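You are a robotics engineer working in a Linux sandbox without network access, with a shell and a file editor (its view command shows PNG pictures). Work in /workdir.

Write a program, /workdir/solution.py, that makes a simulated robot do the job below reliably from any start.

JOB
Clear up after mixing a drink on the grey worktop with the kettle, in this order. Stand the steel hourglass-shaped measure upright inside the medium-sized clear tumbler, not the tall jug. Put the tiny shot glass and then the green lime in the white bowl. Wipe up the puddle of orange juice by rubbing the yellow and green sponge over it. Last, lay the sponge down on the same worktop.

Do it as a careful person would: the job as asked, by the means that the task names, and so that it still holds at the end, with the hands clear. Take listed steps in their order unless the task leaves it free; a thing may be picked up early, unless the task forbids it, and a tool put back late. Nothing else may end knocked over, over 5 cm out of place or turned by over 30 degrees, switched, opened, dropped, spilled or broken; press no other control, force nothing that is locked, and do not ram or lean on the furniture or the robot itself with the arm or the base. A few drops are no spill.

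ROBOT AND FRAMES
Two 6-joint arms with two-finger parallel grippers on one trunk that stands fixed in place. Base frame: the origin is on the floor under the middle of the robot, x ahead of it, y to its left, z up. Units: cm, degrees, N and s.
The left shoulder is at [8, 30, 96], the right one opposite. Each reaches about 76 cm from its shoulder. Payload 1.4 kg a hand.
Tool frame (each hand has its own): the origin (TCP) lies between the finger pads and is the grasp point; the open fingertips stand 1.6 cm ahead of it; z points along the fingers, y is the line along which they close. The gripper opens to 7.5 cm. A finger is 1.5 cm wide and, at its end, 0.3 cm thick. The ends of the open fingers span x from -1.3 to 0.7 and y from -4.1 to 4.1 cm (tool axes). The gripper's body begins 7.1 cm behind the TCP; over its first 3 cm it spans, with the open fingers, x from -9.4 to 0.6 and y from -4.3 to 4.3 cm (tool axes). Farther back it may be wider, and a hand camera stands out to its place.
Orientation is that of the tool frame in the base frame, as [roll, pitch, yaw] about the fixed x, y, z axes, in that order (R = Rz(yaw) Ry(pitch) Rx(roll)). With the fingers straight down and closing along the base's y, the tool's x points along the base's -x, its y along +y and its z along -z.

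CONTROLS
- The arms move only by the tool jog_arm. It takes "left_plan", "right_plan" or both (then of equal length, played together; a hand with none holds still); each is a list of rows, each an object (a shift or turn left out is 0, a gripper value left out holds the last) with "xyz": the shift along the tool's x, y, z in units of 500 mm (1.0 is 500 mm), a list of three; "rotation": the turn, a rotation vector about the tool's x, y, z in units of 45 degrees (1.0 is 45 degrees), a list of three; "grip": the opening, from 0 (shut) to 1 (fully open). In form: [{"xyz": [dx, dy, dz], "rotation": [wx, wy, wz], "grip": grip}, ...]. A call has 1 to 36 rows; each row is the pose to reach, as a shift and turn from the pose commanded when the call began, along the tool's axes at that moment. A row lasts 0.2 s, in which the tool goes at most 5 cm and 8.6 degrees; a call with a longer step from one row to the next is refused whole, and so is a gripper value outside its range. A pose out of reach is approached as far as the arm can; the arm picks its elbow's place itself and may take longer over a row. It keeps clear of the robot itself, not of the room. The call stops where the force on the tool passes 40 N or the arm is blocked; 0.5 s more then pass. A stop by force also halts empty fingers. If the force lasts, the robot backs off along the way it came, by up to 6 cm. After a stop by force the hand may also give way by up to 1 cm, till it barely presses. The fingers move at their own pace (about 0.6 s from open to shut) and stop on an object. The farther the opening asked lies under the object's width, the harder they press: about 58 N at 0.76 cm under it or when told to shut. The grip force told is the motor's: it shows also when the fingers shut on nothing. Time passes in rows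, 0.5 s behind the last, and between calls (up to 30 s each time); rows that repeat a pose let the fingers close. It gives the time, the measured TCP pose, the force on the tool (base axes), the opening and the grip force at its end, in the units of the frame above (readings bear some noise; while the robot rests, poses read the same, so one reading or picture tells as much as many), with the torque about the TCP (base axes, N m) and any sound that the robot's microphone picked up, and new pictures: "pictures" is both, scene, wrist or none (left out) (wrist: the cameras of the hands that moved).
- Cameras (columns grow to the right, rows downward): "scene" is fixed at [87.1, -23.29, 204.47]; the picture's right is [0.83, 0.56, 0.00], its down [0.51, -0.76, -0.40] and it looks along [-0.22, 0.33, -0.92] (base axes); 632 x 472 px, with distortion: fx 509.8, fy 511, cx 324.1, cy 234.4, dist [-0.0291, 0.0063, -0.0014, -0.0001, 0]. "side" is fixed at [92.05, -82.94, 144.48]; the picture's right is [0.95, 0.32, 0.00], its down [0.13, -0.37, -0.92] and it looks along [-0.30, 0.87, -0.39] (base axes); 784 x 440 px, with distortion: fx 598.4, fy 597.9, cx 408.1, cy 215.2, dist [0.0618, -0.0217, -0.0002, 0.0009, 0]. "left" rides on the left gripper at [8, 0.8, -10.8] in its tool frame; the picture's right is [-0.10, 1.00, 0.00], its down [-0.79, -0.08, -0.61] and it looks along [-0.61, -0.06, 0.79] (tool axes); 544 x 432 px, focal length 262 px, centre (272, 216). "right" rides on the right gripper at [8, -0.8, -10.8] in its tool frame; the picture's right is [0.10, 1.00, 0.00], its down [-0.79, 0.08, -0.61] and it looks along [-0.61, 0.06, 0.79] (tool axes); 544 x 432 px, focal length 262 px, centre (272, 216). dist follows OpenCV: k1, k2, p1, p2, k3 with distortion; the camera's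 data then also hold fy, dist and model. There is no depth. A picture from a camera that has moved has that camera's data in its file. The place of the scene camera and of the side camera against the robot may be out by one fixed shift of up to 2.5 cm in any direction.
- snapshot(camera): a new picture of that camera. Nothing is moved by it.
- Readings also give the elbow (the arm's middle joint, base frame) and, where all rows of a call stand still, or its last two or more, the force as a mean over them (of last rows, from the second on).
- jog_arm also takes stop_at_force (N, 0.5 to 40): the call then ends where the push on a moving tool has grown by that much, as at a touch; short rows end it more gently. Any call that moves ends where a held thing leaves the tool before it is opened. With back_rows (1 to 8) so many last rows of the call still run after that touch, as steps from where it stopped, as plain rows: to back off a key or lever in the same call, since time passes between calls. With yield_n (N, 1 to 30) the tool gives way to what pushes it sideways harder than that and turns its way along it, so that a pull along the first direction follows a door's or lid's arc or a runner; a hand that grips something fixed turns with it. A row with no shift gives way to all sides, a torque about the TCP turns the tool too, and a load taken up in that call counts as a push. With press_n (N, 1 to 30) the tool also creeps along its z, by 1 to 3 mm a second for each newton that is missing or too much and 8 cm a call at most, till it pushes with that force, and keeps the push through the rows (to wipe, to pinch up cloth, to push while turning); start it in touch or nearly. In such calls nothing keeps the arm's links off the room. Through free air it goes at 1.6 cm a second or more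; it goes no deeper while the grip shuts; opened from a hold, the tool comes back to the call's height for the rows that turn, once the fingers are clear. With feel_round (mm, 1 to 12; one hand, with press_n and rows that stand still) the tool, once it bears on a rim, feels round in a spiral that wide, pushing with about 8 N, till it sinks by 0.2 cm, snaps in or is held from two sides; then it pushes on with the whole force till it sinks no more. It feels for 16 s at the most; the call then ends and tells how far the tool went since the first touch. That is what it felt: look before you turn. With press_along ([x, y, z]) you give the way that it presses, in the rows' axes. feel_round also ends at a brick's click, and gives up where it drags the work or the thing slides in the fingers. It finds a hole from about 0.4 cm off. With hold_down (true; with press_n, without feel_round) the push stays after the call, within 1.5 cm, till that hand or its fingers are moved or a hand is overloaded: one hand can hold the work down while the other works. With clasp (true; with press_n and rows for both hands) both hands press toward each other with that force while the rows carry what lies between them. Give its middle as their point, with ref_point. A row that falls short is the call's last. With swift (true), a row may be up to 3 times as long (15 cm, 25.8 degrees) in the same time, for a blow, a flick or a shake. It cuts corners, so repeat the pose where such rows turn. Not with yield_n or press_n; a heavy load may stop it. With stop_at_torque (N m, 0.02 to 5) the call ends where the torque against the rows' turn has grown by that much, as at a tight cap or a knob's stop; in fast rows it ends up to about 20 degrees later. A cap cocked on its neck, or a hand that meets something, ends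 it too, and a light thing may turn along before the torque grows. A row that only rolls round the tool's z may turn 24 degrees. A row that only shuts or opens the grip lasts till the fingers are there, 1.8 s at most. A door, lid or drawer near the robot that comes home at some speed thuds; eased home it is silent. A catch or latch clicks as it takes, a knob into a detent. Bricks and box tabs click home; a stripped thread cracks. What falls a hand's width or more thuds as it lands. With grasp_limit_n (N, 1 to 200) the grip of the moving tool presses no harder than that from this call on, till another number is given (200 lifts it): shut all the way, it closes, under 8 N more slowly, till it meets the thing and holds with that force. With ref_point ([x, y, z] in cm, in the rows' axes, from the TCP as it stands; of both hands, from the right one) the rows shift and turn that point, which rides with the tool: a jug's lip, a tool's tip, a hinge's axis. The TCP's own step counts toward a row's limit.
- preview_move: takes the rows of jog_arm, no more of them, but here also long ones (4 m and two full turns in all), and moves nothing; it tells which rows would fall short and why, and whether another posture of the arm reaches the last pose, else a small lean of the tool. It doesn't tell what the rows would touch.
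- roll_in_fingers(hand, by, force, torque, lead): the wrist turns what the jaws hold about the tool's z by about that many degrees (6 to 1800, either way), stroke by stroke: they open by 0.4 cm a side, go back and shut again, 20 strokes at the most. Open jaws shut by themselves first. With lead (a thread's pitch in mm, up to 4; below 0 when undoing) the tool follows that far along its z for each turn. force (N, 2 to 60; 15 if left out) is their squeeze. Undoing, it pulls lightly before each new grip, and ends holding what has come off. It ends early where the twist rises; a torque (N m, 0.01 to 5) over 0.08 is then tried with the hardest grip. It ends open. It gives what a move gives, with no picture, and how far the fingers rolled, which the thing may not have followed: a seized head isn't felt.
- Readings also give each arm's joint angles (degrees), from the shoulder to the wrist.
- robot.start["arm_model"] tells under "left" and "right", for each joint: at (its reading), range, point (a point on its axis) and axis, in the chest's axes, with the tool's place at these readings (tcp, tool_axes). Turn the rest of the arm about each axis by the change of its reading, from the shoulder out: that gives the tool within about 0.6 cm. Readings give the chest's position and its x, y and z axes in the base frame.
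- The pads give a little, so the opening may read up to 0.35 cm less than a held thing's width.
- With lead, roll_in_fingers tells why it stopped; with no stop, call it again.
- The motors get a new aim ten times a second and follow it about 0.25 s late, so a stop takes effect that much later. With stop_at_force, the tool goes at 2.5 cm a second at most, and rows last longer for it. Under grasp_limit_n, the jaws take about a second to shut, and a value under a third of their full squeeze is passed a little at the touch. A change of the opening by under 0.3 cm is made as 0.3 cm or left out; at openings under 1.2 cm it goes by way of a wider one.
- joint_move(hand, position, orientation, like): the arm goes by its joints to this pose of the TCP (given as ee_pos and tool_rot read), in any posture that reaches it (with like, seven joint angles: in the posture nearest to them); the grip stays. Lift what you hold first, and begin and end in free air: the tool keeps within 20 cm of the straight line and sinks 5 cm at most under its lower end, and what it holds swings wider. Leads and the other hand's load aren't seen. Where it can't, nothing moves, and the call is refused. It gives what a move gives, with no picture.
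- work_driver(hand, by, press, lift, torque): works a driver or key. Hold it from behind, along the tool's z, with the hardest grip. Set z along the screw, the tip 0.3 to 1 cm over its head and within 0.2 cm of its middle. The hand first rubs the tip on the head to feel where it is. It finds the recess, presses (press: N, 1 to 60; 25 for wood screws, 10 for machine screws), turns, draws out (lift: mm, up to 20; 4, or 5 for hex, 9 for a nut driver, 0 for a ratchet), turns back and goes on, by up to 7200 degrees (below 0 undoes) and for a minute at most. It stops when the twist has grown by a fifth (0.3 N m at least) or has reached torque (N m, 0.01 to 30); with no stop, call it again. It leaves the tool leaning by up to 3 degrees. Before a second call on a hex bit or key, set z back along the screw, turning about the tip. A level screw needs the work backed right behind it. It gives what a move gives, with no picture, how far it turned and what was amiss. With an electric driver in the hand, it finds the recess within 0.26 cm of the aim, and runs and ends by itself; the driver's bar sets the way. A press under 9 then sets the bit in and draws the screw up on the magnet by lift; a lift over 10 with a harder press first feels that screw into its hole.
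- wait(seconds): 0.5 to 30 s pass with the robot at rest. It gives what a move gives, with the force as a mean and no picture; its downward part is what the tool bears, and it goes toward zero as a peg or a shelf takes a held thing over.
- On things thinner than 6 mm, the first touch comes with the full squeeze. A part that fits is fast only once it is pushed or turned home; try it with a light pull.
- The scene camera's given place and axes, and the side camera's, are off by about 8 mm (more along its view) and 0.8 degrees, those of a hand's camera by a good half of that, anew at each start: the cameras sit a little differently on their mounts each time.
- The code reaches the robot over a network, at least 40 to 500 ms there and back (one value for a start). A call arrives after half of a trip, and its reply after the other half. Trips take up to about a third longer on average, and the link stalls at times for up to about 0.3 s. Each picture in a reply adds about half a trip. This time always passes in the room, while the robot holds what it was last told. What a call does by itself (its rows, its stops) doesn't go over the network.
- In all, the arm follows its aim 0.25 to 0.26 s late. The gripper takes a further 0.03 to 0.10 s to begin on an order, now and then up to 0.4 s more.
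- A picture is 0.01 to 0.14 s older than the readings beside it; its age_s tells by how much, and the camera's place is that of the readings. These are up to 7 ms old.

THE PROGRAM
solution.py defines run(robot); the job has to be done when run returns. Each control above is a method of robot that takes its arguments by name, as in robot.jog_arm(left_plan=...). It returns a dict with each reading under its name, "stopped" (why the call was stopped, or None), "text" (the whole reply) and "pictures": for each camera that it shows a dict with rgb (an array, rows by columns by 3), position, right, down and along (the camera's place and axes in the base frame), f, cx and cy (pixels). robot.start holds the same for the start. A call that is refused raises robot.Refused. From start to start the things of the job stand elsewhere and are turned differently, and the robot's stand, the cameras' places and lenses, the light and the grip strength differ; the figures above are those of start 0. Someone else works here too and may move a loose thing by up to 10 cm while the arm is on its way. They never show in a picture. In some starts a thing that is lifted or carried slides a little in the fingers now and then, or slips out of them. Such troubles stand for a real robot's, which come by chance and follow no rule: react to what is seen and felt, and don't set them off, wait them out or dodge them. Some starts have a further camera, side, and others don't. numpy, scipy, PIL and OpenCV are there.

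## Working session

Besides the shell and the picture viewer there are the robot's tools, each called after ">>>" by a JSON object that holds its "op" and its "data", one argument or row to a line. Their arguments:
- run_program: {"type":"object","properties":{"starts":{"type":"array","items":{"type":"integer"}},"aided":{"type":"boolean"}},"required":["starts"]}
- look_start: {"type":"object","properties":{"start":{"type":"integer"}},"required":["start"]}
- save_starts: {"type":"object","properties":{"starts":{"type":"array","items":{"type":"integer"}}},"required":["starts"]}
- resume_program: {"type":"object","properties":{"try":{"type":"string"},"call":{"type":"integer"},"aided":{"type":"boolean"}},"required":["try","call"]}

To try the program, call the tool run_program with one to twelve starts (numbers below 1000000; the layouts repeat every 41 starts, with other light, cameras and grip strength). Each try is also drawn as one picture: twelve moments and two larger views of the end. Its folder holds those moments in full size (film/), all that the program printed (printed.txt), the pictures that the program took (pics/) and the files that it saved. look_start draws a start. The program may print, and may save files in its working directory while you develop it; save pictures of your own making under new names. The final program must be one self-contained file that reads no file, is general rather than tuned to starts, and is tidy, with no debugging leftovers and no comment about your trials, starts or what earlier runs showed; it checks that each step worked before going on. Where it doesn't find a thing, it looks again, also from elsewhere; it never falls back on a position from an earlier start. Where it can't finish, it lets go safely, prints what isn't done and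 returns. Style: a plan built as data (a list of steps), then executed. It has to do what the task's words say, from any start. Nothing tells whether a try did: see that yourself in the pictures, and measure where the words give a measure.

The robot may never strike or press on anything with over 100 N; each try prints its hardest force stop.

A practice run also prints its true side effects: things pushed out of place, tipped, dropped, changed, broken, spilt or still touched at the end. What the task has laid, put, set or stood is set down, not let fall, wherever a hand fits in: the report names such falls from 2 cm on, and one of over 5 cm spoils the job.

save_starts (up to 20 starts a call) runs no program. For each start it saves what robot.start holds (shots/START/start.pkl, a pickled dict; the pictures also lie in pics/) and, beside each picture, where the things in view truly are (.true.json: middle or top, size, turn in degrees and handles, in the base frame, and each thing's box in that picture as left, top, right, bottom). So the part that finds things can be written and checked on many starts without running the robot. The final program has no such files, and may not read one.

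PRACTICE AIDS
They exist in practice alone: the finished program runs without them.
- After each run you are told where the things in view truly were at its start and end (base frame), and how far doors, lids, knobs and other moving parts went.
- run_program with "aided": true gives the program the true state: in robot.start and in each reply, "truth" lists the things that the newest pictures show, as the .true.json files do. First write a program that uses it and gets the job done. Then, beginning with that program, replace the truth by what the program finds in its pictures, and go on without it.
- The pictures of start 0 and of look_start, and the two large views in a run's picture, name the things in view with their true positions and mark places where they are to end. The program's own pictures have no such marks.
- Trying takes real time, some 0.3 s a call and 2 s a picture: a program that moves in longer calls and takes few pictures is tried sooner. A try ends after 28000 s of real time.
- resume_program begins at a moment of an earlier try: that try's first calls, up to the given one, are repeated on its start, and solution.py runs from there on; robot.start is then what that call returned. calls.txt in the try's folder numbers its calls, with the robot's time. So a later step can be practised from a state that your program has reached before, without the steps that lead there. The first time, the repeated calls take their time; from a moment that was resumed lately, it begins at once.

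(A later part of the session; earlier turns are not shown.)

```bash
cd /workdir && ls src dev && wc -l src/*.py && cat build.sh && cat src/a_base.py
```

```text
dev:
an1.py
an2.pkl
an2.py
an3.py
an4.py
an5.py
an6.py
an7.py
an8.py
cam.py
crop.py
exp1.py
exp2.py
fit0.py
kin.py
lib.py
mont.py
mot0.py
replay.py
t2.py
t_cal.py
t_cal2.py
t_cal3.py
t_cal4.py
t_cal5.py
t_dist.py
t_err.py
t_fric.py
t_lag.py
t_meas.py
t_meas2.py
t_meas3.py
t_outer.py
t_outer2.py
t_park.py
t_plan.py
t_rec.py
t_scene.py
t_shots.py
t_wrist.py
truth.py
x_cal.py
z_debug.py

src:
a_base.py
b_pictures.py
c_overhead.py
d_world.py
e_eyes.py
f_planner.py
g_arm.py
h_job.py
  178 src/a_base.py
  277 src/b_pictures.py
  137 src/c_overhead.py
  286 src/d_world.py
  115 src/e_eyes.py
  260 src/f_planner.py
  122 src/g_arm.py
  376 src/h_job.py
 1751 total
#!/bin/bash
cd /workdir; cat src/[a-y]_*.py > solution.py; [ "$1" = final ] || cat dev/z_debug.py >> solution.py; python3 -m py_compile solution.py && rm -rf __pycache__; wc -l solution.py
"""Clear up after mixing a drink.

The overhead camera finds the things. One filter fuses their outlines in the overhead and hand
pictures, and so learns the places of the things, the errors of the camera mounts and the errors of
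the joint readings together. Every grasp and every set-down is chosen among many hand attitudes by
reach and clearance, aimed with a close look, and checked afterwards. Units: cm, degrees, N.
"""
import copy
from dataclasses import dataclass
from functools import lru_cache

import cv2
import numpy as np
from scipy.spatial.transform import Rotation

# ------------------------------------------------------------------------------------------ shapes

TOP = 91.0                                   # height of the worktop
WORKTOP = (59.6, 74.9)                       # its depth, and its width from the wall to the sink
PROFILES = {                                 # round things: (height, radius) from foot to rim
    "measure": [(0, 1.9), (3.7, 0.82), (8.8, 2.15)],
    "tumbler": [(0, 3.55), (8.8, 3.95)],
    "shot glass": [(0, 1.8), (6.0, 2.38)],
    "bowl": [(0, 3.4), (0.7, 3.5), (2, 5.3), (3, 6.15), (4, 6.8), (5, 7.15), (6.8, 7.45)],
    "mug": [(0, 3.9), (9.5, 3.95)],
    "kettle": [(0, 8.95), (2.3, 8.95), (2.4, 7.9), (21.3, 5.9)],
}
HOLLOWS = {                                  # inner walls, from the floor to the rim
    "tumbler": [(1.5, 3.35), (8.8, 3.7)],
    "bowl": [(1.1, 3.1), (2, 4.6), (3, 5.6), (4, 6.35), (5, 6.8), (6.8, 7.1)],
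}
SWITCH = -60.0                               # where the kettle's switch is, from its handle
BOXES = {                                    # other parts: (yaw, middle, half sizes)
    "kettle": [(0, (9.6, 0, 12.5), (3.6, 1.3, 7.5)), (SWITCH, (10.2, 0, 3.6), (2.2, 1.4, 1.2))],
    "mug": [(0, (5.6, 0, 5.2), (2.1, 0.8, 3.3))],
    "sponge": [(0, (0, 0, 1.6), (4.5, 3.0, 1.6))],
}
LIME = np.array([2.85, 2.37, 2.37])          # half axes
SPONGE = np.array([4.6, 3.1, 1.6])           # half sizes
SPONGE_PAD = 0.65                            # thickness of its green side
GAP = 7.5                                    # the gripper's full opening
FINGER_EDGE = np.array([                     # a finger's outline in the hand camera; y from its pad
    [0.95, 1.84, -4.79], [0.69, 0.70, -1.30], [0.59, 0.27, 1.55], [0.51, 0, 1.50],
    [-0.55, 0.03, 1.51], [-1.62, 0.01, 0.27], [-2.96, 0.09, -1.24]])
HANDS = ("left", "right")
UP = np.array([0.0, 0.0, 1.0])


class Trouble(Exception):
    """Something is not as the step expected; the step may be tried anew."""


def unit(v):
    v = np.asarray(v, float)
    return v / (np.linalg.norm(v, axis=-1, keepdims=True) + 1e-12)


def turn(vector):
    """Rotation matrix of a rotation vector."""
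    return Rotation.from_rotvec(vector, degrees=True).as_matrix()


def turn_of(matrix):
    """Rotation vector of a rotation matrix."""
    return Rotation.from_matrix(matrix).as_rotvec(degrees=True)


def apply(matrices, vectors):
    return np.einsum("...ij,...j->...i", matrices, vectors)


def attitude(heading, lean, roll=0.0):
    """Tool axes with the fingers leaning from straight down toward a heading."""
    angles = np.stack(np.broadcast_arrays(heading, 180.0 - np.asarray(lean), roll), -1)
    return Rotation.from_euler("ZYZ", angles, degrees=True).as_matrix()


def compass(angle):
    a = np.radians(angle)
    return np.stack([np.cos(a), np.sin(a), np.zeros_like(a)], -1)


def bearing(v):
    return np.degrees(np.arctan2(v[..., 1], v[..., 0]))


def round_angles(count):
    return np.linspace(0, 360, count, endpoint=False)


def grid(*axes):
    return np.stack(np.meshgrid(*axes, indexing="ij"), -1).reshape(-1, len(axes))


def tool_pose(reply, hand):
    axes = Rotation.from_euler("xyz", reply[hand + "_tool_rot"], degrees=True).as_matrix()
    return np.array(reply[hand + "_ee_pos"], float), axes


# -------------------------------------------------------------------------------------- kinematics

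class Kinematics:
    """One arm: a turret, three parallel hinges, a sideways wrist hinge and a roll."""

    def __init__(self, start, hand):
        model, used = start["arm_model"][hand], [0, 1, 3, 4, 5, 6]
        chest = np.array(start["chest position"])
        self.points = points = np.array(model["point"])[used] + chest
        self.axes = axes = unit(np.array(model["axis"])[used])
        self.at = np.array(model["at"])[used]
        self.range = np.array(model["range"])[used]
        self.tcp = np.array(model["tcp"]) + chest
        self.tool = Rotation.from_matrix(np.array(model["tool_axes"]).T).as_matrix()
        self.side = -np.sign(axes[0, 2])
        self.foot = points[0] * [1, 1, 0] + points[1, 2] * UP
        self.offset = np.linalg.norm(points[1] - self.foot)
        wrist = points[5] + axes[5] * ((points[4] - points[5]) @ axes[5])
        links = np.diff([points[1], points[2], points[3], wrist], axis=0)
        self.upper, self.fore, self.palm = np.linalg.norm(links, axis=1)
        self.wrist = self.tool.T @ (wrist - self.tcp)
        self.bend = self.at[2] - np.degrees(np.arccos(unit(links[0]) @ unit(links[1])))

    def forward(self, joints):
        """The tool's place and axes. Takes arrays of postures too."""
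        place, axes = self.tcp, self.tool
        for k in reversed(range(6)):
            rotation = turn(self.axes[k] * (joints[..., k, None] - self.at[k]))
            place, axes = self.points[k] + apply(rotation, place - self.points[k]), rotation @ axes
        return place, axes

    def inverse(self, place, axes):
        """Joint angles, and the reach (cm) that is left over. Takes arrays of poses too."""
        wrist = place + axes @ self.wrist - self.foot
        swing = bearing(wrist)
        out, across, fingers = compass(swing), compass(swing + 90), axes[..., :, 2]
        pitch = np.arctan2((fingers * out).sum(-1), fingers[..., 2]) % (2 * np.pi)
        r = (wrist * out).sum(-1) - self.offset - self.palm * np.sin(pitch)
        h = wrist[..., 2] - self.palm * np.cos(pitch)
        span = np.hypot(r, h)
        cosine = (span ** 2 - self.upper ** 2 - self.fore ** 2) / (2 * self.upper * self.fore)
        elbow = np.arccos(np.clip(cosine, -1, 1))
        shoulder = np.arctan2(r, h) - np.arctan2(self.fore * np.sin(elbow),
                                                 self.upper + self.fore * np.cos(elbow))
        elbow = elbow + np.radians(self.bend)
        sideways = np.pi / 2 + self.side * np.arcsin(np.clip((fingers * across).sum(-1), -1, 1))
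        level = out * np.cos(pitch)[..., None] - UP * np.sin(pitch)[..., None]
        roll = -self.side * np.arctan2((np.cross(level, axes[..., :, 0]) * fingers).sum(-1),
                                       (level * axes[..., :, 0]).sum(-1))
        joints = np.stack([np.radians(-self.side * swing), shoulder, elbow,
                           pitch - shoulder - elbow, sideways, roll], -1)
        return np.degrees(joints), self.upper + self.fore - span

    def spare(self, place, axes, errors, shift):
        """Room left to the limits of reach and of the joints (4 degrees count as 1 cm), truly and as read."""
        rooms = []
        for target, offsets in ((place, 0), (place - shift, errors)):
            joints, reach = self.inverse(target, axes)
            rooms += [reach, np.minimum(joints - offsets - self.range[:, 0], self.range[:, 1] + offsets - joints).min(-1) / 4]
        return np.min(rooms, axis=0)

    @lru_cache(16)
    def nudges(self, joints):
        """Turns of the joints that shift the tool by 1 cm along each base axis and keep its attitude."""
        place, axes = self.forward(joints + 0.01 * np.eye(7, 6, -1))
        rates = np.hstack([np.degrees(place[1:] - place[0]) / 100, turn_of(axes[1:] @ axes[0].T)]) / 0.01
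        return np.degrees(rates @ np.linalg.inv(rates.T @ rates + 0.012 ** 2 * np.eye(6)))[:, :3] / 100

    def skeleton(self, joints):
        """Shoulder, elbow, end of the forearm and wrist."""
        out = compass(-self.side * joints[..., 0])
        pitches = np.radians(np.cumsum(joints[..., 1:4], -1) - [0, self.bend, 0])
        points = [self.foot + self.offset * out]
        for k, length in enumerate((self.upper, self.fore, self.palm)):
            pitch = pitches[..., k, None]
            points.append(points[-1] + length * (out * np.sin(pitch) + UP * np.cos(pitch)))
        return np.stack(points, -2)
```

```bash
cd /workdir && cat src/h_job.py
```

```text
# -------------------------------------------------------------------------------------------- goals

def in_tumbler(job):
    """In the middle of its floor, or a little nearer and higher where the reach demands it."""
    tumbler, (floor, _) = job.world.thing("tumbler"), HOLLOWS["tumbler"][0]
    shifts = grid([0, -0.6], [0], [0, 0.8])
    return Goal(tumbler.foot + UP * floor + shifts, 3.5 * abs(shifts).sum(1), TOP + tumbler.height + 1.8, (0, -4, 4), "tumbler")


def at_side_of_bowl(job):
    """On the bowl's floor, far from the robot, so that there is room for the lime."""
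    bowl, angles = job.world.thing("bowl"), round_angles(8)
    feet = bowl.foot + UP * HOLLOWS["bowl"][0][0] + 1.4 * compass(angles)
    return Goal(feet, 0.5 - 0.5 * np.cos(np.radians(angles)), TOP + bowl.height + 2.0, (0, -4, 4), "bowl")


def low_in_bowl(job):
    """Against the bowl's wall, as low as it goes without pushing the shot glass."""
    bowl, glass = job.world.thing("bowl"), job.world.thing("shot glass")
    columns = bowl.foot + (np.arange(2.4, 4.3, 0.3)[:, None, None] * compass(round_angles(24))).reshape(-1, 3)
    middles = columns[:, None] + np.outer(np.arange(3.3, 9, 0.1), UP)
    lowest = middles[np.arange(len(middles)), (bowl.distance(middles) > LIME[2] + 0.1).argmax(1)]
    overlap = np.maximum(LIME[2] + radius("shot glass") + 0.2 - apart(lowest, glass.foot), 0)
    costs = 3 * (lowest[:, 2] - TOP) + 8 * overlap
    best, lifts = np.argsort(costs)[:20], np.array([0.0, 0.6, 1.3, 2.2])
    feet = np.vstack([lowest[best] + UP * (lift - LIME[2]) for lift in lifts])
    costs = np.add.outer(3 * lifts, costs[best]).ravel() - costs.min()
    return Goal(feet, costs, TOP + bowl.height + 2.5, (0, -15, 15, -30, 30), "bowl")


def on_puddle(job):
    middle = job.world.thing("puddle").foot if "puddle" in job.world.things else job.wet.mean(0)
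    shifts = np.vstack([np.zeros(3), 1.5 * compass(round_angles(6))])
    return Goal(middle + shifts, np.linalg.norm(shifts, axis=1), TOP + 3.0, strokes=2.2 * compass(round_angles(12)))


def free_spots(job, name, near):
    """Bare places in the front part of the worktop, the nearer to a point the better."""
    worktop, room = job.world.thing("worktop"), 7.0 if name == "sponge" else 5.5
    feet = worktop.world(grid(np.arange(room, 20, 3), np.arange(room + 1 - WORKTOP[1], -12, 3), [0]))
    clear = np.min([apart(feet, job.spill) - 4] + [thing.distance(feet + 3 * UP) for thing in job.world.standing()
                                                   if thing.name not in ("worktop", "puddle", name)], axis=0)
    costs = np.where(clear > room, apart(feet, near) / 12 + np.maximum(room + 3 - clear, 0) / 2, np.inf)
    best = np.argsort(costs)[:min(np.isfinite(costs).sum(), 60)]
    return Goal(feet[best], costs[best], TOP + 3.0)


def on_worktop(job):
    return free_spots(job, "sponge", job.sponge_home)


# ---------------------------------------------------------------------------------------------- job

class Job:
    """The skills that the steps are made of."""

    PARKED = np.array([0, -38, 108, 62, 90, 0.0])
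    LOOKOUTS = np.array([[0, -10, 88, 72, 90, 0], [12, 8, 70, 66, 100, 15.0]])      # turret angles from the target
    PRESS = 1.5                              # how far below the worktop the sponge is aimed while it wipes
    LOOSE = ("measure", "tumbler", "shot glass", "bowl", "lime", "sponge")

    def __init__(self, robot):
        self.robot, self.reply = robot, robot.start
        self.world = World(robot.start)
        self.eyes = Eyes(self.world)
        self.arms = {hand: Arm(self, hand) for hand in HANDS}
        self.scene = Lens(robot.start["pictures"]["scene"])
        self.sponge_home = self.spill = self.wet = None
        self.wipes = 0
        self.doubtful = []                   # what the overhead camera has last seen poorly

    # ---- looking

    def view(self, camera):
        self.arms[camera if camera in HANDS else "left"].jog(
            [{"xyz": [0, 0, 0]}], pictures="wrist" if camera in HANDS else "scene")
        return self.eyes.open(self.reply, camera)

    def look(self, hand):
        self.eyes.follow(self.view(hand))

    def aim(self, hand, name, overhead):
        """Look from a hand, and from `overhead` or if in doubt, to make sure where a thing is."""
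        def sure(camera, watched, margin):
            return self.eyes.follow(self.view(camera), watched).get(name, 0) > World.SEEN[name] + margin

        if overhead and sure("scene", [name], 0.2):
            self.look(hand)
        elif not sure(hand, [name], 0.08) and (overhead or not sure("scene", [name], 0.2)):
            raise Trouble(f"the {name} is not where it was")

    def missing(self):
        return [name for name in Eyes.ORDER if name not in self.world.things and (name != "puddle" or self.wet is None)]

    def scan(self, camera):
        """Track what a picture shows, and search it for the things that are missing or seen poorly."""
        view = self.view(camera)
        scores = self.eyes.follow(view, self.LOOSE)
        doubtful = [name for name in self.LOOSE if scores.get(name, 1) < World.SEEN[name] + 0.15]
        if camera == "scene":
            self.doubtful = doubtful
        doubtful = [name for name in doubtful if name in self.doubtful]
        if doubtful or self.missing():
            self.eyes.find(view, doubtful + self.missing(), scores)

    def tour(self, hand):
        """Look over the worktop from a hand's camera. The arm learns its errors by that too."""
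        arm = self.arms[hand]
        middle = np.mean([thing.foot for thing in self.world.standing()], axis=0) * [1, 0.5, 1]
        for joints in self.LOOKOUTS + [-arm.kinematics.side * bearing(middle - arm.kinematics.foot), 0, 0, 0, 0, 0]:
            arm.travel(self.world.pose_at(hand, joints))
            self.scan(hand)
        self.park(hand)

    def survey(self):
        """Get the free hands out of the way and see how things stand."""
        free = [hand for hand in HANDS if not self.world.load(hand)]
        self.park(*free)
        self.scan("scene")
        for hand in free if len(free) == 2 else ():
            if self.missing():
                self.tour(hand)

    def find_all(self):
        """Lift both hands clear and find everything."""
        for hand, arm in self.arms.items():
            if not self.parked(hand):
                arm.rise(max(104 - arm.pose[0][2], 1))
                arm.move([self.world.pose_at(hand, self.PARKED)], gap=GAP)
        self.scan("scene")
        for hand in HANDS:
            self.tour(hand)
        self.spill, self.sponge_home = self.world.thing("puddle").foot, self.world.thing("sponge").foot

    # ---- handling

    def parked(self, hand):
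        return np.linalg.norm(self.arms[hand].pose[0] - self.world.pose_at(hand, self.PARKED)[0]) < 4

    def park(self, *hands):
        for hand in hands:
            if not self.parked(hand):
                self.arms[hand].travel(self.world.pose_at(hand, self.PARKED))

    def fetch(self, name, goal):
        """Take a thing in a way that suits the goal, by way of another spot if need be. Returns the arm."""
        if name in self.world.holders:
            arm = self.arms[self.world.holders[name]]
            if Planner(self.world).set_down(arm.hand, self.world.load(arm.hand), goal(self)).hand:
                return arm
            self.put_aside(arm)
        move = Planner(self.world, name).grasp(self.world.thing(name), goal(self))
        if move.cost > 12:
            stopover = self.stopover(name, goal, move.cost)
            if stopover:
                self.set_down(self.take(name, stopover[0]), lambda job: stopover[1])
                move = Planner(self.world, name).grasp(self.world.thing(name), goal(self))
        if not move.hand:
            raise Trouble(f"the {name} cannot be reached")
        return self.take(name, move)

    def stopover(self, name, goal, limit):
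        """A grasp and a spot where a thing can be put down and taken anew for the goal, or None."""
        planner, thing = Planner(self.world, name), self.world.thing(name)
        spots = free_spots(self, name, self.world.thing("worktop").world([8, 0, 0]) * [1, 0, 1])
        best = None
        for foot in spots.feet[:30:3]:
            radials = [bearing(foot - arm.foot) for arm in planner.arms.values()]
            for yaw in radials if GRIPS[name].skews else [0.0]:
                via = Goal(foot[None], np.zeros(1), spots.entry, (0, -15, 15, -30, 30) if name == "lime" else (0,),
                           yaws=yaw + np.add.outer([0, 180], [0, -12, 12]).ravel() if GRIPS[name].skews else None)
                first = planner.grasp(thing, via)
                if first.cost < limit:
                    cost = first.cost + planner.grasp(Thing(name, foot, turn(UP * yaw)), goal(self)).cost
                    if cost < limit:
                        best, limit = (first, via), cost
            if limit < 10:
                break
        return best

    def take(self, name, move):
        arm, grip = self.arms[move.hand], GRIPS[name]
        self.park(*(hand for hand in HANDS if hand != move.hand))

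        def grasp_pose():
            thing = self.world.thing(name)
            axes = thing.axes @ move.held.axes.T
            place = thing.foot - axes @ move.held.foot
            if np.linalg.norm(place - move.place) > 2.0:
                raise Trouble(f"the {name} has been moved")
            return place, axes

        arm.travel(arm.stand_off(move.place, move.axes), grip.opening)
        self.aim(move.hand, name, True)
        arm.settle(arm.stand_off(*grasp_pose(), 0.6), 0.3)
        self.aim(move.hand, name, False)
        arm.settle(grasp_pose())
        held = seen_from(self.world.thing(name), *arm.pose)
        arm.grip(0, grip.force)
        if not grip.fits(arm.gap):
            raise Trouble(f"the fingers did not close on the {name}")
        held.foot[1] -= held.world(UP * grip.seats[0][0])[1]
        self.world.put(held, 0.3, move.hand)
        arm.withdraw()
        self.look(move.hand)
        return arm

    def plan_set_down(self, arm, goal, near=None):
        move = Planner(self.world).set_down(arm.hand, self.world.load(arm.hand), goal, near=near)
        if not move.hand:
            raise Trouble(f"the {self.world.load(arm.hand).name} cannot be brought to the {goal.support}")
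        return move

    def bring(self, arm, goal):
        """Carry a load down to just above its goal, aiming anew at each look. Returns the move."""
        support, entry, move = goal(self).support, goal(self).entry, None
        for overhead in (True, False):
            move = self.plan_set_down(arm, goal(self), move)
            arm.travel(next(zip(*move.way_down(entry))))
            if support == "worktop":
                self.look(arm.hand)
            else:
                self.aim(arm.hand, support, overhead)
        move = self.plan_set_down(arm, goal(self), move)
        path = list(zip(*move.way_down(entry)))
        if np.linalg.norm(path[0][0] - arm.pose[0]) > 2.0:
            arm.travel(path[0])
        arm.settle(path[0], 0.4)
        arm.move(path[1:5], 1.5)
        arm.settle(path[5])
        return move

    def set_down(self, arm, goal):
        move = self.bring(arm, goal)
        arm.move([(move.place, move.axes)], 0.7, learn=False)
        held, (place, axes) = move.held, arm.pose
        foot = place + axes @ held.world(held.pivot) - held.pivot
        foot[2] = (move.place + move.axes @ held.world(held.pivot) - held.pivot)[2]
        self.world.put(Thing(held.name, foot, turn(UP * bearing(axes @ held.axes[:, 0]))), 0.4)
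        arm.grip(GAP if held.name == "sponge" else GRIPS[held.name].width + 0.8)
        arm.withdraw()

    def put_aside(self, arm):
        spots = free_spots(self, self.world.load(arm.hand).name, arm.pose[0])
        self.set_down(arm, lambda job: spots)

    def make_way(self, arm, point):
        """Hold a load over a bare spot, where the arm does not hide a point from the overhead camera."""
        spots = free_spots(self, self.world.load(arm.hand).name, arm.pose[0])
        spots.sight = np.array([point, self.scene.place])
        arm.travel(next(zip(*self.plan_set_down(arm, spots).way_down(spots.entry))))

    # ---- the steps' actions

    def carry(self, name, goal):
        self.set_down(self.fetch(name, goal), goal)

    def wipe(self, name, goal):
        """Rub the sponge round on what is wet, then step aside and see what is left."""
        arm = self.fetch(name, goal)
        move = self.bring(arm, goal)
        if self.wet is None:
            self.wet = self.world.thing("puddle").foot[None]
            self.world.forget("puddle")
        planner, circle = Planner(self.world), unit(goal(self).strokes)
        widths = np.full(len(circle), 2.2)
        for width in (2.7, 3.2, 3.7):
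            widths[planner.stroke_costs(move, width * circle) < planner.stroke_costs(move, 0 * circle) + 1.5] = width
        wide = circle * widths[:, None]
        strokes = np.vstack([np.zeros(3), 0.5 * wide, wide, wide[:1], wide[::-1], 0.5 * wide[::-1], np.zeros(3)])
        pressed = move.place - self.PRESS * (UP + 0.5 * unit(move.axes[:, 2] * [1, 1, 0]))      # the wrist gives way forward
        poses = [(pressed + stroke, move.axes) for stroke in strokes] + [(move.place + 3 * UP, move.axes)]
        arm.move(poses, 1.6, learn=False)
        self.make_way(arm, self.spill)
        cells = self.spill + grid(np.arange(-9, 9.1, 0.3), np.arange(-9, 9.1, 0.3), [0])
        cells = cells[(apart(cells, self.spill) < 9) & (self.world.thing("worktop").own(cells)[:, 0] > 1)]
        self.wipes += 1
        seen, wet = self.eyes.juice(self.view("scene"), cells)
        self.wet = cells[wet | (~seen & (apart(cells, self.spill) < 2.5))]

    # ---- troubles

    def recover(self, step):
        """Get the hands clear after a trouble, and find out how things stand."""
        for hand, arm in self.arms.items():
            load = self.world.load(hand)
            if load and not arm.holding:
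                self.world.forget(load.name)
            if arm.holding:
                place, axes = arm.pose
                foot = place + axes @ load.foot
                inside = [thing.height for thing in self.world.standing()
                          if thing.name in HOLLOWS and apart(foot, thing.foot) < radius(thing.name) + 2]
                arm.rise(max(TOP + max(inside, default=0) + 2.5 - foot[2], 0.5))
                self.make_way(arm, step.goal(self).feet[0])
            elif not self.parked(hand):
                if arm.gripping and arm.gap > 1.2:
                    arm.grip(arm.gap + 1.5)
                arm.withdraw()
                arm.rise(max(TOP + 16 - arm.pose[0][2], 0.5))
        self.survey()

    def perform(self, step):
        """Do a step and check it, with fresh tries after troubles. Returns whether it is done."""
        troubled = False
        for _ in range(6):
            try:
                if troubled:
                    self.recover(step)
                if not step.done(self, step.thing):
                    step.action(self, step.thing, step.goal)
                    self.survey()
                if step.done(self, step.thing):
                    return True
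                troubled = False
            except (Trouble, self.robot.Refused) as trouble:
                print(f"{step.words}: {trouble}")
                troubled = True
        return False

    def give_up(self):
        """Set down whatever is held and draw the hands back."""
        for hand, arm in self.arms.items():
            try:
                if arm.holding:
                    self.put_aside(arm)
                self.park(hand)
            except (Trouble, self.robot.Refused) as trouble:
                print(f"The {hand} hand stays where it is: {trouble}")


# --------------------------------------------------------------------------------------------- plan

def all_found(job, name):
    return job.spill is not None


def is_down(job, name):
    return name in job.world.things and name not in job.world.holders


def is_home(job, name):
    return is_down(job, name) and within(job.world.thing(name).foot, job.world.thing(Eyes.HOMES[name]))


def is_dry(job, name):
    """No juice is left but, after more than one go, a speck."""
    return job.wipes > 0 and len(job.wet) <= 6 * (job.wipes - 1)


@dataclass
class Step:
    words: str
    action: callable
    thing: str
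    goal: callable
    done: callable


PLAN = [
    Step("find the things", lambda job, name, goal: job.find_all(), None, None, all_found),
    Step("stand the measure in the tumbler", Job.carry, "measure", in_tumbler, is_home),
    Step("put the shot glass in the bowl", Job.carry, "shot glass", at_side_of_bowl, is_home),
    Step("put the lime in the bowl", Job.carry, "lime", low_in_bowl, is_home),
    Step("wipe up the puddle", Job.wipe, "sponge", on_puddle, is_dry),
    Step("lay the sponge on the worktop", Job.carry, "sponge", on_worktop, is_down),
]


def run(robot):
    job = Job(robot)
    for number, step in enumerate(PLAN):
        if not job.perform(step):
            job.give_up()
            print("Not done:", "; ".join(step.words for step in PLAN[number:]))
            return
```

```bash
cd /workdir && cat src/b_pictures.py src/c_overhead.py
```

```text
# ---------------------------------------------------------------------------------------- pictures

class Lens:
    """A camera's place, axes and optics."""

    def __init__(self, picture):
        self.place = np.array(picture["position"], float)
        axes = np.array([picture["right"], picture["down"], picture["along"]], float).T
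        self.axes = Rotation.from_matrix(axes).as_matrix()
        self.focal = np.array([picture["f"], picture.get("fy", picture["f"])])
        self.centre = np.array([picture["cx"], picture["cy"]]) - 0.5
        self.dist = np.array(picture.get("dist", np.zeros(5)), float)

    def at(self, place, axes):
        lens = copy.copy(self)
        lens.place, lens.axes = place, axes
        return lens

    def depth(self, points):
        return (points - self.place) @ self.axes[:, 2]

    def project(self, points):
        local = (points - self.place) @ self.axes
        flat = np.clip(local[..., :2] / np.maximum(local[..., 2:], 0.1), -3, 3)
        if self.dist.any():
            k1, k2, p1, p2, k3 = self.dist
            x, y = flat[..., 0], flat[..., 1]
            r2 = x * x + y * y
            gain = 1 + r2 * (k1 + r2 * (k2 + r2 * k3))
            flat = np.stack([x * gain + 2 * p1 * x * y + p2 * (r2 + 2 * x * x),
                             y * gain + p1 * (r2 + 2 * y * y) + 2 * p2 * x * y], -1)
        return flat * self.focal + self.centre


def sample(image, pixels):
    """Interpolated image values at an array of pixels."""
    flat = np.asarray(pixels, np.float32).reshape(-1, 2)
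    rows = np.pad(flat, ((0, -len(flat) % 512), (0, 0))).reshape(-1, 512, 2)
    values = cv2.remap(image, rows, None, cv2.INTER_LINEAR, borderMode=cv2.BORDER_REPLICATE)
    return values.reshape((-1,) + image.shape[2:])[:len(flat)].reshape(pixels.shape[:-1] + image.shape[2:])


def blur(image, sigma):
    return cv2.GaussianBlur(image, (0, 0), sigma)


def disc(radius):
    return cv2.getStructuringElement(cv2.MORPH_ELLIPSE, (2 * radius + 1, 2 * radius + 1))


class View:
    """One picture with the readings beside it, and its brightness and colour maps."""

    def __init__(self, reply, camera):
        picture = reply["pictures"][camera]
        self.camera, self.reply, self.lens = camera, reply, Lens(picture)
        self.log = np.log(np.asarray(picture["rgb"], np.float32) + 6)
        self.size = np.array(self.log.shape[1::-1])
        self.maps, self.slopes = {}, {}

    def balance(self, pixels):
        """Express brightness and colours against the grey found at these pixels."""
        pixels = pixels[self.shows(pixels)]
        red, green, blue = np.moveaxis(self.log, -1, 0)
        raw = np.stack([self.log.mean(-1), red - green, blue - green], -1)
        grey = np.median(sample(raw, pixels) if len(pixels) > 30 else raw[::8, ::8].reshape(-1, 3), 0)
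        light, red, blue = np.moveaxis(raw - grey, -1, 0)
        lit = np.clip(light + 2.0, 0, 0.6) / 0.6
        self.maps = {
            "light": np.ascontiguousarray(light),
            "lime": lit * np.clip(-blue / 1.1 - 3 * np.maximum(red, 0) - 2 * np.maximum(0.5 * blue - red, 0), 0, 1),
            "green": lit * np.clip((0.16 * blue - red) / 0.5, 0, 1),
            "orange": lit * np.clip((red + 0.3 * blue) / 0.14, 0, 1) * np.clip(-blue / 0.1, 0, 1),
            "cream": lit * np.clip(-blue / 0.14, 0, 1) * np.clip((blue + 0.55) / 0.2, 0, 1),
        }
        self.slopes = {}

    def shows(self, pixels, margin=3):
        return ((pixels > margin) & (pixels < self.size - 1 - margin)).all(-1)

    def slope(self, name):
        """Gradient of a map; for 'glass', the structure tensor of the brightness."""
        if name not in self.slopes:
            image = blur(self.maps["light"], 0.6) if name == "glass" else blur(self.maps[name], 0.9)
            gx, gy = cv2.Sobel(image, -1, 1, 0) / 8, cv2.Sobel(image, -1, 0, 1) / 8
            self.slopes[name] = (blur(np.dstack([gx * gx - gy * gy, 2 * gx * gy, gx * gx + gy * gy]), 1.0)
                                 if name == "glass" else np.dstack([gx, gy]))
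        return self.slopes[name]

    def edge(self, kind, pixels, normals):
        """Strength (1 is a fair edge) of an edge of this kind, across these outward normals."""
        nx, ny = normals[..., 0], normals[..., 1]
        if kind == "outer":                  # the outermost among the edges in glass or bright steel
            here, *beyond = (np.tanh(self.edge("glass", pixels + step * normals, normals) / 2) for step in (0, 4, 7))
            return 3 * (here - 0.65 * np.maximum(np.max(beyond, 0), 0))
        if kind == "glass":
            tensor = sample(self.slope("glass"), pixels)
            across = tensor[..., 0] * (nx * nx - ny * ny) + tensor[..., 1] * 2 * nx * ny
            return (np.sqrt(np.maximum(tensor[..., 2] + across, 0) / 2)
                    - np.sqrt(np.maximum(tensor[..., 2] - across, 0) / 2)) / 0.012
        name, scale = {"bright": ("light", -0.03), "dark": ("light", 0.04)}.get(kind, (kind, -0.08))
        slope = sample(self.slope(name), pixels)
        return (slope[..., 0] * nx + slope[..., 1] * ny) / scale


# ------------------------------------------------------------------------------------------ things

@dataclass
class Thing:
    """A thing with its foot's middle at `foot`, and its own axes."""
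    name: str
    foot: np.ndarray
    axes: np.ndarray
    border: np.ndarray = None                # a puddle's shape

    def world(self, points):
        return self.foot + np.asarray(points, float) @ self.axes.T

    def own(self, points):
        return (points - self.foot) @ self.axes

    @property
    def yaw(self):
        return bearing(self.axes[:, 0])

    @property
    def height(self):
        if self.name in PROFILES:
            return PROFILES[self.name][-1][0]
        return {"lime": 2 * LIME[2], "sponge": 2 * SPONGE[2]}.get(self.name, 0.0)

    @property
    def pivot(self):
        """The point about which it may be turned as it is set down."""
        return UP * LIME[2] * (self.name == "lime")

    def hulls(self):
        """Convex point sets that make up the thing's body."""
        spokes = compass(round_angles(16))
        if self.name == "lime":
            return [self.world(np.vstack([(spokes * np.cos(a) + UP * np.sin(a)) * LIME + UP * LIME[2]
                                          for a in np.radians([-75, -35, 0, 35, 75])]))]
        rings = [self.world(spokes * r + UP * z) for z, r in PROFILES.get(self.name, [])]
        corners = grid(np.linspace(-1, 1, 4), [-1, 0, 1], [-1, 1])
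        return ([np.vstack(pair) for pair in zip(rings, rings[1:])] +
                [self.world((middle + corners * half) @ turn(UP * yaw).T)
                 for yaw, middle, half in BOXES.get(self.name, [])])

    def distance(self, points):
        """How far points are from the thing (negative inside it)."""
        own = self.own(points)
        if self.name == "worktop":
            x, y, z = np.moveaxis(own, -1, 0)
            return np.minimum(np.maximum(-x, z), np.minimum(np.maximum(-x - 4, -y), WORKTOP[0] - x))
        if self.name == "lime":
            return (np.linalg.norm((own - UP * LIME[2]) / LIME, axis=-1) - 1) * LIME[2]
        result = np.full(own.shape[:-1], np.inf)
        if self.name in PROFILES:
            table = section(self.name)
            rows = np.clip((own[..., 2] + 10) * 20 + 0.5, 0, len(table) - 1).astype(int)
            result = table[rows, np.minimum(np.hypot(own[..., 0], own[..., 1]) * 20 + 0.5, 399).astype(int)]
        for yaw, middle, half in BOXES.get(self.name, []):
            excess = abs(own @ turn(UP * yaw) - middle) - half
            result = np.minimum(result, np.linalg.norm(np.maximum(excess, 0), axis=-1) + np.minimum(excess.max(-1), 0))
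        return result

    def outline(self, eye):
        """Edges seen from `eye`, as (kind, points, tangents, outward directions)."""
        eye = self.own(eye)
        if self.name == "worktop":
            along = np.linspace(0, 1, 24)[:, None]
            depth, width = WORKTOP
            edges = [("bright", [depth, -22, 0] - along * [0, width - 22, 0], [0, 1, 0], [1, 0, 0])]
            if eye[2] > 60:
                edges.append(("bright", along * [0.6 * depth, 0, 0], [1, 0, 0], [0, 1, 0]))
        elif self.name == "puddle":
            tangents = unit(np.roll(self.border, -1, 0) - np.roll(self.border, 1, 0))
            edges = [("orange", self.border, tangents, np.cross(tangents, UP))]
        elif self.name == "sponge":
            edges = [("green", *sponge_border(eye))]
        elif self.name == "lime":
            edges = [("lime", *lime_border(eye))]
        else:
            edges = round_edges(self.name, eye)
        return [(kind, self.world(points), np.broadcast_to(tangents, points.shape) @ self.axes.T,
                 np.broadcast_to(out, points.shape) @ self.axes.T)
                for kind, points, tangents, out in edges if len(points)]


@lru_cache(None)
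def section(name):
    """Distances to a round thing, by height (from 10 cm below it) and radius, in steps of 0.5 mm."""
    inner = HOLLOWS.get(name, PROFILES[name][-1:])
    polygon = np.array([(0, 0)] + PROFILES[name] + inner[::-1] + [(inner[0][0], 0)])
    body = cv2.fillPoly(np.zeros((900, 400), np.uint8), [np.int32(np.round((polygon[:, ::-1] + [0, 10]) * 20))], 1)
    outside, inside = (cv2.distanceTransform(mask, cv2.DIST_L2, cv2.DIST_MASK_PRECISE) for mask in (1 - body, body))
    return (outside - inside) / 20


def sponge_border(eye):
    """The border of the green pad: its lower edge on the sides that face the eye."""
    points, out = [], []
    for normal, count in (([1, 0, 0], 7), ([-1, 0, 0], 7), ([0, 1, 0], 10), ([0, -1, 0], 10)):
        along, middle = np.cross(UP, normal) * (SPONGE - 0.8), normal * SPONGE
        height = 2 * SPONGE[2] - (SPONGE_PAD if (eye - middle) @ normal > 0 else 0.1)
        points.append(middle + UP * height + np.linspace(-1, 1, count)[:, None] * along)
        out.append(np.tile(normal, (count, 1)))
    return np.vstack(points), np.cross(UP, np.vstack(out)), np.vstack(out)


def lime_border(eye):
    sight = (eye - UP * LIME[2]) / LIME
    near = 1 / np.linalg.norm(sight)
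    u = unit(np.cross(sight, [1, 0.3, 0]) + np.cross(sight, UP) * 3)
    out = compass(round_angles(32)) @ np.array([u, np.cross(unit(sight), u), 0 * u])
    points = unit(sight) * near + out * np.sqrt(max(1 - near ** 2, 0))
    return points * LIME + UP * LIME[2], np.cross(unit(sight), out) * LIME, out * LIME


def round_edges(name, eye):
    profile = np.array(PROFILES[name])
    height, radius = profile[-1]
    slope = (eye[2] - height) / np.hypot(*eye[:2])
    spokes = compass(round_angles(48 if radius > 3 else 32))
    if eye[2] < height:                      # from below, only the near side of the rim shows
        spokes = compass(bearing(eye) + np.linspace(-70, 70, 20))
    side_kind = "glass" if name == "tumbler" else "outer"
    dark = slope > {"measure": 0.25, "shot glass": 1.5}.get(name, np.inf)
    kind = "bright" if name == "bowl" else "dark" if dark else side_kind
    radius -= 0.1 * (name == "tumbler")
    edges = [(kind, spokes * radius + UP * height, np.cross(UP, spokes), spokes + 20 * UP * (eye[2] < height))]
    if slope < 1.5 and name != "bowl":
        z = np.linspace(0.6, height - 0.4, 12)
        r = np.interp(z, *profile.T)
        flare = (np.interp(z + 0.05, *profile.T) - r) / 0.05
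        cosine = (r + flare * (eye[2] - z)) / np.hypot(*eye[:2])
        z, r, flare, cosine = (v[abs(cosine) < 0.95, None] for v in (z, r, flare, cosine))
        for side in (-1, 1):
            out = compass(bearing(eye) + side * np.degrees(np.arccos(cosine[:, 0])))
            edges.append((side_kind, out * r + UP * z, out * flare + UP, out))
        out = compass(bearing(eye) + np.linspace(-55, 55, 16))
        edges.append((side_kind, out * profile[0, 1], np.cross(UP, out), out - UP))
    return edges


def finger_outline(gap):
    """The fingers' edges in the tool frame, in the form of Thing.outline."""
    edges = []
    for side in (-1, 1):
        corners = (FINGER_EDGE + [0, gap / 2, 0]) * [1, side, 1]
        points = np.vstack([a + (b - a) * (np.arange(n)[:, None] + 0.5) / n
                            for a, b, n in zip(corners, corners[1:], (6, 6, 2, 5, 4, 5))])
        tangents = np.repeat(unit(np.diff(corners, axis=0)), (6, 6, 2, 5, 4, 5), axis=0)
        edges.append(("dark", points, tangents, points - [-0.3, side * (gap / 2 + 0.15), -3.0]))
    return edges


@lru_cache(None)
def hand_balls(gap):
    """Balls that fill the hand with its camera, as rows of x, y, z (tool frame) and radius."""
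    finger = [(1.35, 0.18, (0.4, -0.4)), (0.0, 0.27, (0.35, -0.6, -1.5)), (-1.3, 0.38, (0.3, -1.2, -2.6)),
              (-3.0, 0.65, (0.2, -2.0, -4.3)), (-4.8, 0.95, (0.0, -3.0, -6.2)), (-6.5, 1.3, (-0.3, -4.0, -7.6))]
    balls = [(x, side * (gap / 2 + r), z, r) for z, r, xs in finger for x in xs for side in (-1, 1)]
    balls += [(x, y, -8.7, 3.0) for x in (-1.8, -7.0) for y in (-2.5, 2.5)]
    balls += [(-4.4, 0, -13, 4.0), (-9, 0, -17, 4.0), (1.5, 0, -12, 1.4), (5, 0, -12, 1.4), (9, 0, -12, 2.3)]
    return np.array(balls)


def hand_hulls(gap):
    """Convex point sets that make up the hand, in the tool frame."""
    hulls = [grid([-9.4, 0.9], [-5, 5], [-10, -6])]
    for side in (-1, 1):
        for part in (FINGER_EDGE[1:], np.vstack([FINGER_EDGE[[0, 1, 6]], [[1, 2.6, -7], [-8.7, 0, -6]]])):
            hulls.append((part + [0, gap / 2, 0]) * [1, side, 1])
    return hulls


# ------------------------------------------------------------------------- finding things from above

class Overhead:
    """A picture redrawn as a plan of the worktop, and the finders that work on such plans."""

    STEP = 0.25
    MARGIN = 3.0

    def __init__(self, view, lens, worktop):
        self.view, self.lens, self.worktop = view, lens, worktop
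        self.xs = np.arange(-self.MARGIN, WORKTOP[0], self.STEP)
        self.ys = np.arange(-WORKTOP[1] - self.MARGIN, 0, self.STEP)
        self.cells = worktop.world(grid(self.xs, self.ys, [0])).reshape(len(self.xs), len(self.ys), 3)

    def plan(self, name, height):
        return sample(self.view.maps[name], self.lens.project(self.cells + UP * height))

    def circles(self, name, height, radii, count=24):
        """For each direction in turn, plans of the values that lie at these radii from each cell."""
        fine = self.STEP / 2
        pad = int(max(radii) / fine) + 2
        xs, ys = (v[0] + fine * np.arange(-pad, 2 * len(v) + pad) for v in (self.xs, self.ys))
        pixels = self.lens.project(self.worktop.world(grid(xs[::4], ys[::4], [height])))
        pixels = pixels.reshape(len(xs[::4]), len(ys[::4]), 2).astype(np.float32)
        pixels = cv2.warpAffine(pixels, np.eye(2, 3) * 4, (len(ys), len(xs)), borderMode=cv2.BORDER_REPLICATE)
        plan = cv2.remap(self.view.maps[name], pixels, None, cv2.INTER_CUBIC, borderMode=cv2.BORDER_REPLICATE)
        for spoke in compass(round_angles(count)):
            shifts = pad + np.round(np.outer(radii, spoke[:2]) / fine).astype(int)
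            yield [plan[i:i + 2 * len(self.xs):2, j:j + 2 * len(self.ys):2] for i, j in shifts]

    def ring_scores(self, name, base=0.0):
        """How well each cell does as the middle of a round thing whose foot stands `base` high."""
        height = base + PROFILES[name][-1][0]

        def mean(values):
            total = count = 0
            for count, value in enumerate(values, 1):
                total = total + np.clip(value, -1, 1)
            return total / count

        if name == "tumbler":
            return mean((np.minimum(a, c) - b) / 0.06 for a, b, c in self.circles("light", height, (3.3, 3.85, 4.4)))
        if name == "shot glass":
            return mean((np.minimum(a, d) - np.minimum(b, c)) / 0.15
                        for a, b, c, d in self.circles("light", height, (1.2, 1.95, 2.15, 2.85)))
        if name == "measure":
            step = mean((b - a) / 0.4 for a, b in self.circles("light", height, (1.65, 2.6)))
            plan = self.plan("light", height)
            dark = cv2.erode(blur(plan, 2), disc(5))
            glint = cv2.dilate(cv2.morphologyEx(self.plan("light", height - 3), cv2.MORPH_TOPHAT, disc(6)), disc(4))
            return 0.5 * step + 0.25 * np.clip(-dark / 0.4 - 1.5, -1, 1) + 0.25 * np.clip(glint / 0.4 - 1, -1, 1)
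        if name == "bowl":
            return mean(np.minimum(b - c, a + 0.15) / 0.15 for a, b, c in self.circles("light", height, (5, 7.1, 7.9)))
        if name == "mug":
            cream = mean(2 * a - 1 for a, in self.circles("cream", height, (3.4,)))
            return (cream + mean((b - a) / 0.15 for a, b in self.circles("light", height, (2.9, 3.7)))) / 2
        ring = mean(np.clip(np.minimum(b - a - 0.2, -0.9 - a) / 0.3, 0, 1)
                    for a, b in self.circles("light", 2.3, (8.4, 9.4), 48))
        return ring + mean((-0.4 - a) / 0.3 for a, in self.circles("light", height, (4.5,))) / 2 - 0.5

    def best_ring(self, name, free, base=0.0):
        """The likeliest foot of a round thing among the `free` cells, and its score."""
        own = self.worktop.own(self.cells)
        free = free & (own[..., 0] > 0) & (own[..., 0] < WORKTOP[0] - 8) & (own[..., 1] > -WORKTOP[1] - 1) & (own[..., 1] < -2)
        scores = np.where(free, blur(self.ring_scores(name, base), 0.6), -1)
        best = np.unravel_index(scores.argmax(), scores.shape)
        return self.cells[best] + UP * base, float(scores[best])

    def handle_yaw(self, name, foot):
        """The direction in which the mug's or the kettle's handle stands out."""
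        yaws = round_angles(72)
        spots = {"mug": [(0, 6.6, z) for z in (3.5, 5, 6.5, 8)],
                 "kettle": [(0, 11.7, z) for z in (9, 13, 17)] + [(SWITCH, r, 4) for r in (10.5, 11, 11.5)]}[name]
        pixels = self.lens.project(np.stack([foot + compass(yaws + a) * r + UP * z for a, r, z in spots], 1))
        if name == "mug":
            values = sample(self.view.maps["cream"], pixels)
        else:
            values = np.clip(-sample(self.view.maps["light"], pixels), 0, 0.8)
        beside = np.maximum(np.roll(values, 3, 0), np.roll(values, -3, 0))
        return yaws[(values - 0.7 * beside).mean(1).argmax()]

    def blobs(self, colour, height, level=0.5):
        """Patches of a colour, largest first, as (area, cells, border)."""
        mask = (blur(self.plan(colour, height), 0.7) > level).astype(np.uint8)
        found = []
        for contour in cv2.findContours(mask, cv2.RETR_EXTERNAL, cv2.CHAIN_APPROX_NONE)[0]:
            filled = cv2.drawContours(np.zeros_like(mask), [contour], 0, 1, -1) > 0
            found.append((filled.sum() * self.STEP ** 2, self.cells[filled],
                          self.cells[contour[:, 0, 1], contour[:, 0, 0]]))
        return sorted(found, key=lambda blob: -blob[0])

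    def find_blob(self, name, base=0.0):
        """The foot and the long direction of the lime or the sponge, or None."""
        colour, height, low, high = {"lime": ("lime", LIME[2], 12, 32), "sponge": ("green", 2 * SPONGE[2], 30, 70)}[name]
        for area, cells, _ in self.blobs(colour, base + height):
            if low < area < high:
                long = np.linalg.eigh(np.cov(cells[:, :2].T))[1][:, 1]
                return cells.mean(0) + UP * base, bearing(long)
        return None

    def find_puddle(self):
        """The middle of the puddle and its border (anticlockwise, about the middle), or None."""
        for area, cells, border in self.blobs("orange", 0.0)[:1]:
            if area > 5:
                middle = cells.mean(0)
                border = sum(np.roll(border - middle, k, 0) for k in (-1, 0, 1)) / 3
                if np.cross(border, np.roll(border, -1, 0))[:, 2].sum() < 0:
                    border = border[::-1]
                out = np.cross(unit(np.roll(border, -2, 0) - np.roll(border, 2, 0)), UP)
                return middle, (border + out * self.STEP / 2)[::2]
        return None


def find_worktop(view, lens):
    """The worktop's front corner at the wall and its turn, from its front, back and side edges."""
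    depth, width = WORKTOP

    def strength(points, out):
        pixels = lens.project(points)
        edge = view.edge("bright", pixels, unit(lens.project(points + out) - pixels))
        return (edge / (1 + abs(edge)) * view.shows(pixels)).mean(-1)

    best = (-np.inf,)
    fronts, sides = np.arange(22, 65, 0.25), np.arange(20, 85, 0.25)
    for yaw in np.arange(-8, 8.1, 0.5):
        axes = turn(UP * yaw)
        lines = grid(fronts, np.linspace(-15, 30, 30), [TOP]).reshape(len(fronts), -1, 3) @ axes.T
        x = strength(lines, -axes[:, 0]) + strength(lines + depth * axes[:, 0], axes[:, 0])
        front = fronts[x.argmax()]
        lines = grid(sides, front + np.linspace(2, 0.6 * depth, 24), [TOP])[:, [1, 0, 2]]
        y = strength(lines.reshape(len(sides), -1, 3) @ axes.T, axes[:, 1])
        y += 0.3 * (sides - sides[0]) / np.ptp(sides)
        if x.max() + y.max() > best[0]:
            best = (x.max() + y.max(), axes @ [front, sides[y.argmax()], TOP], yaw)
    return best[1:]
```

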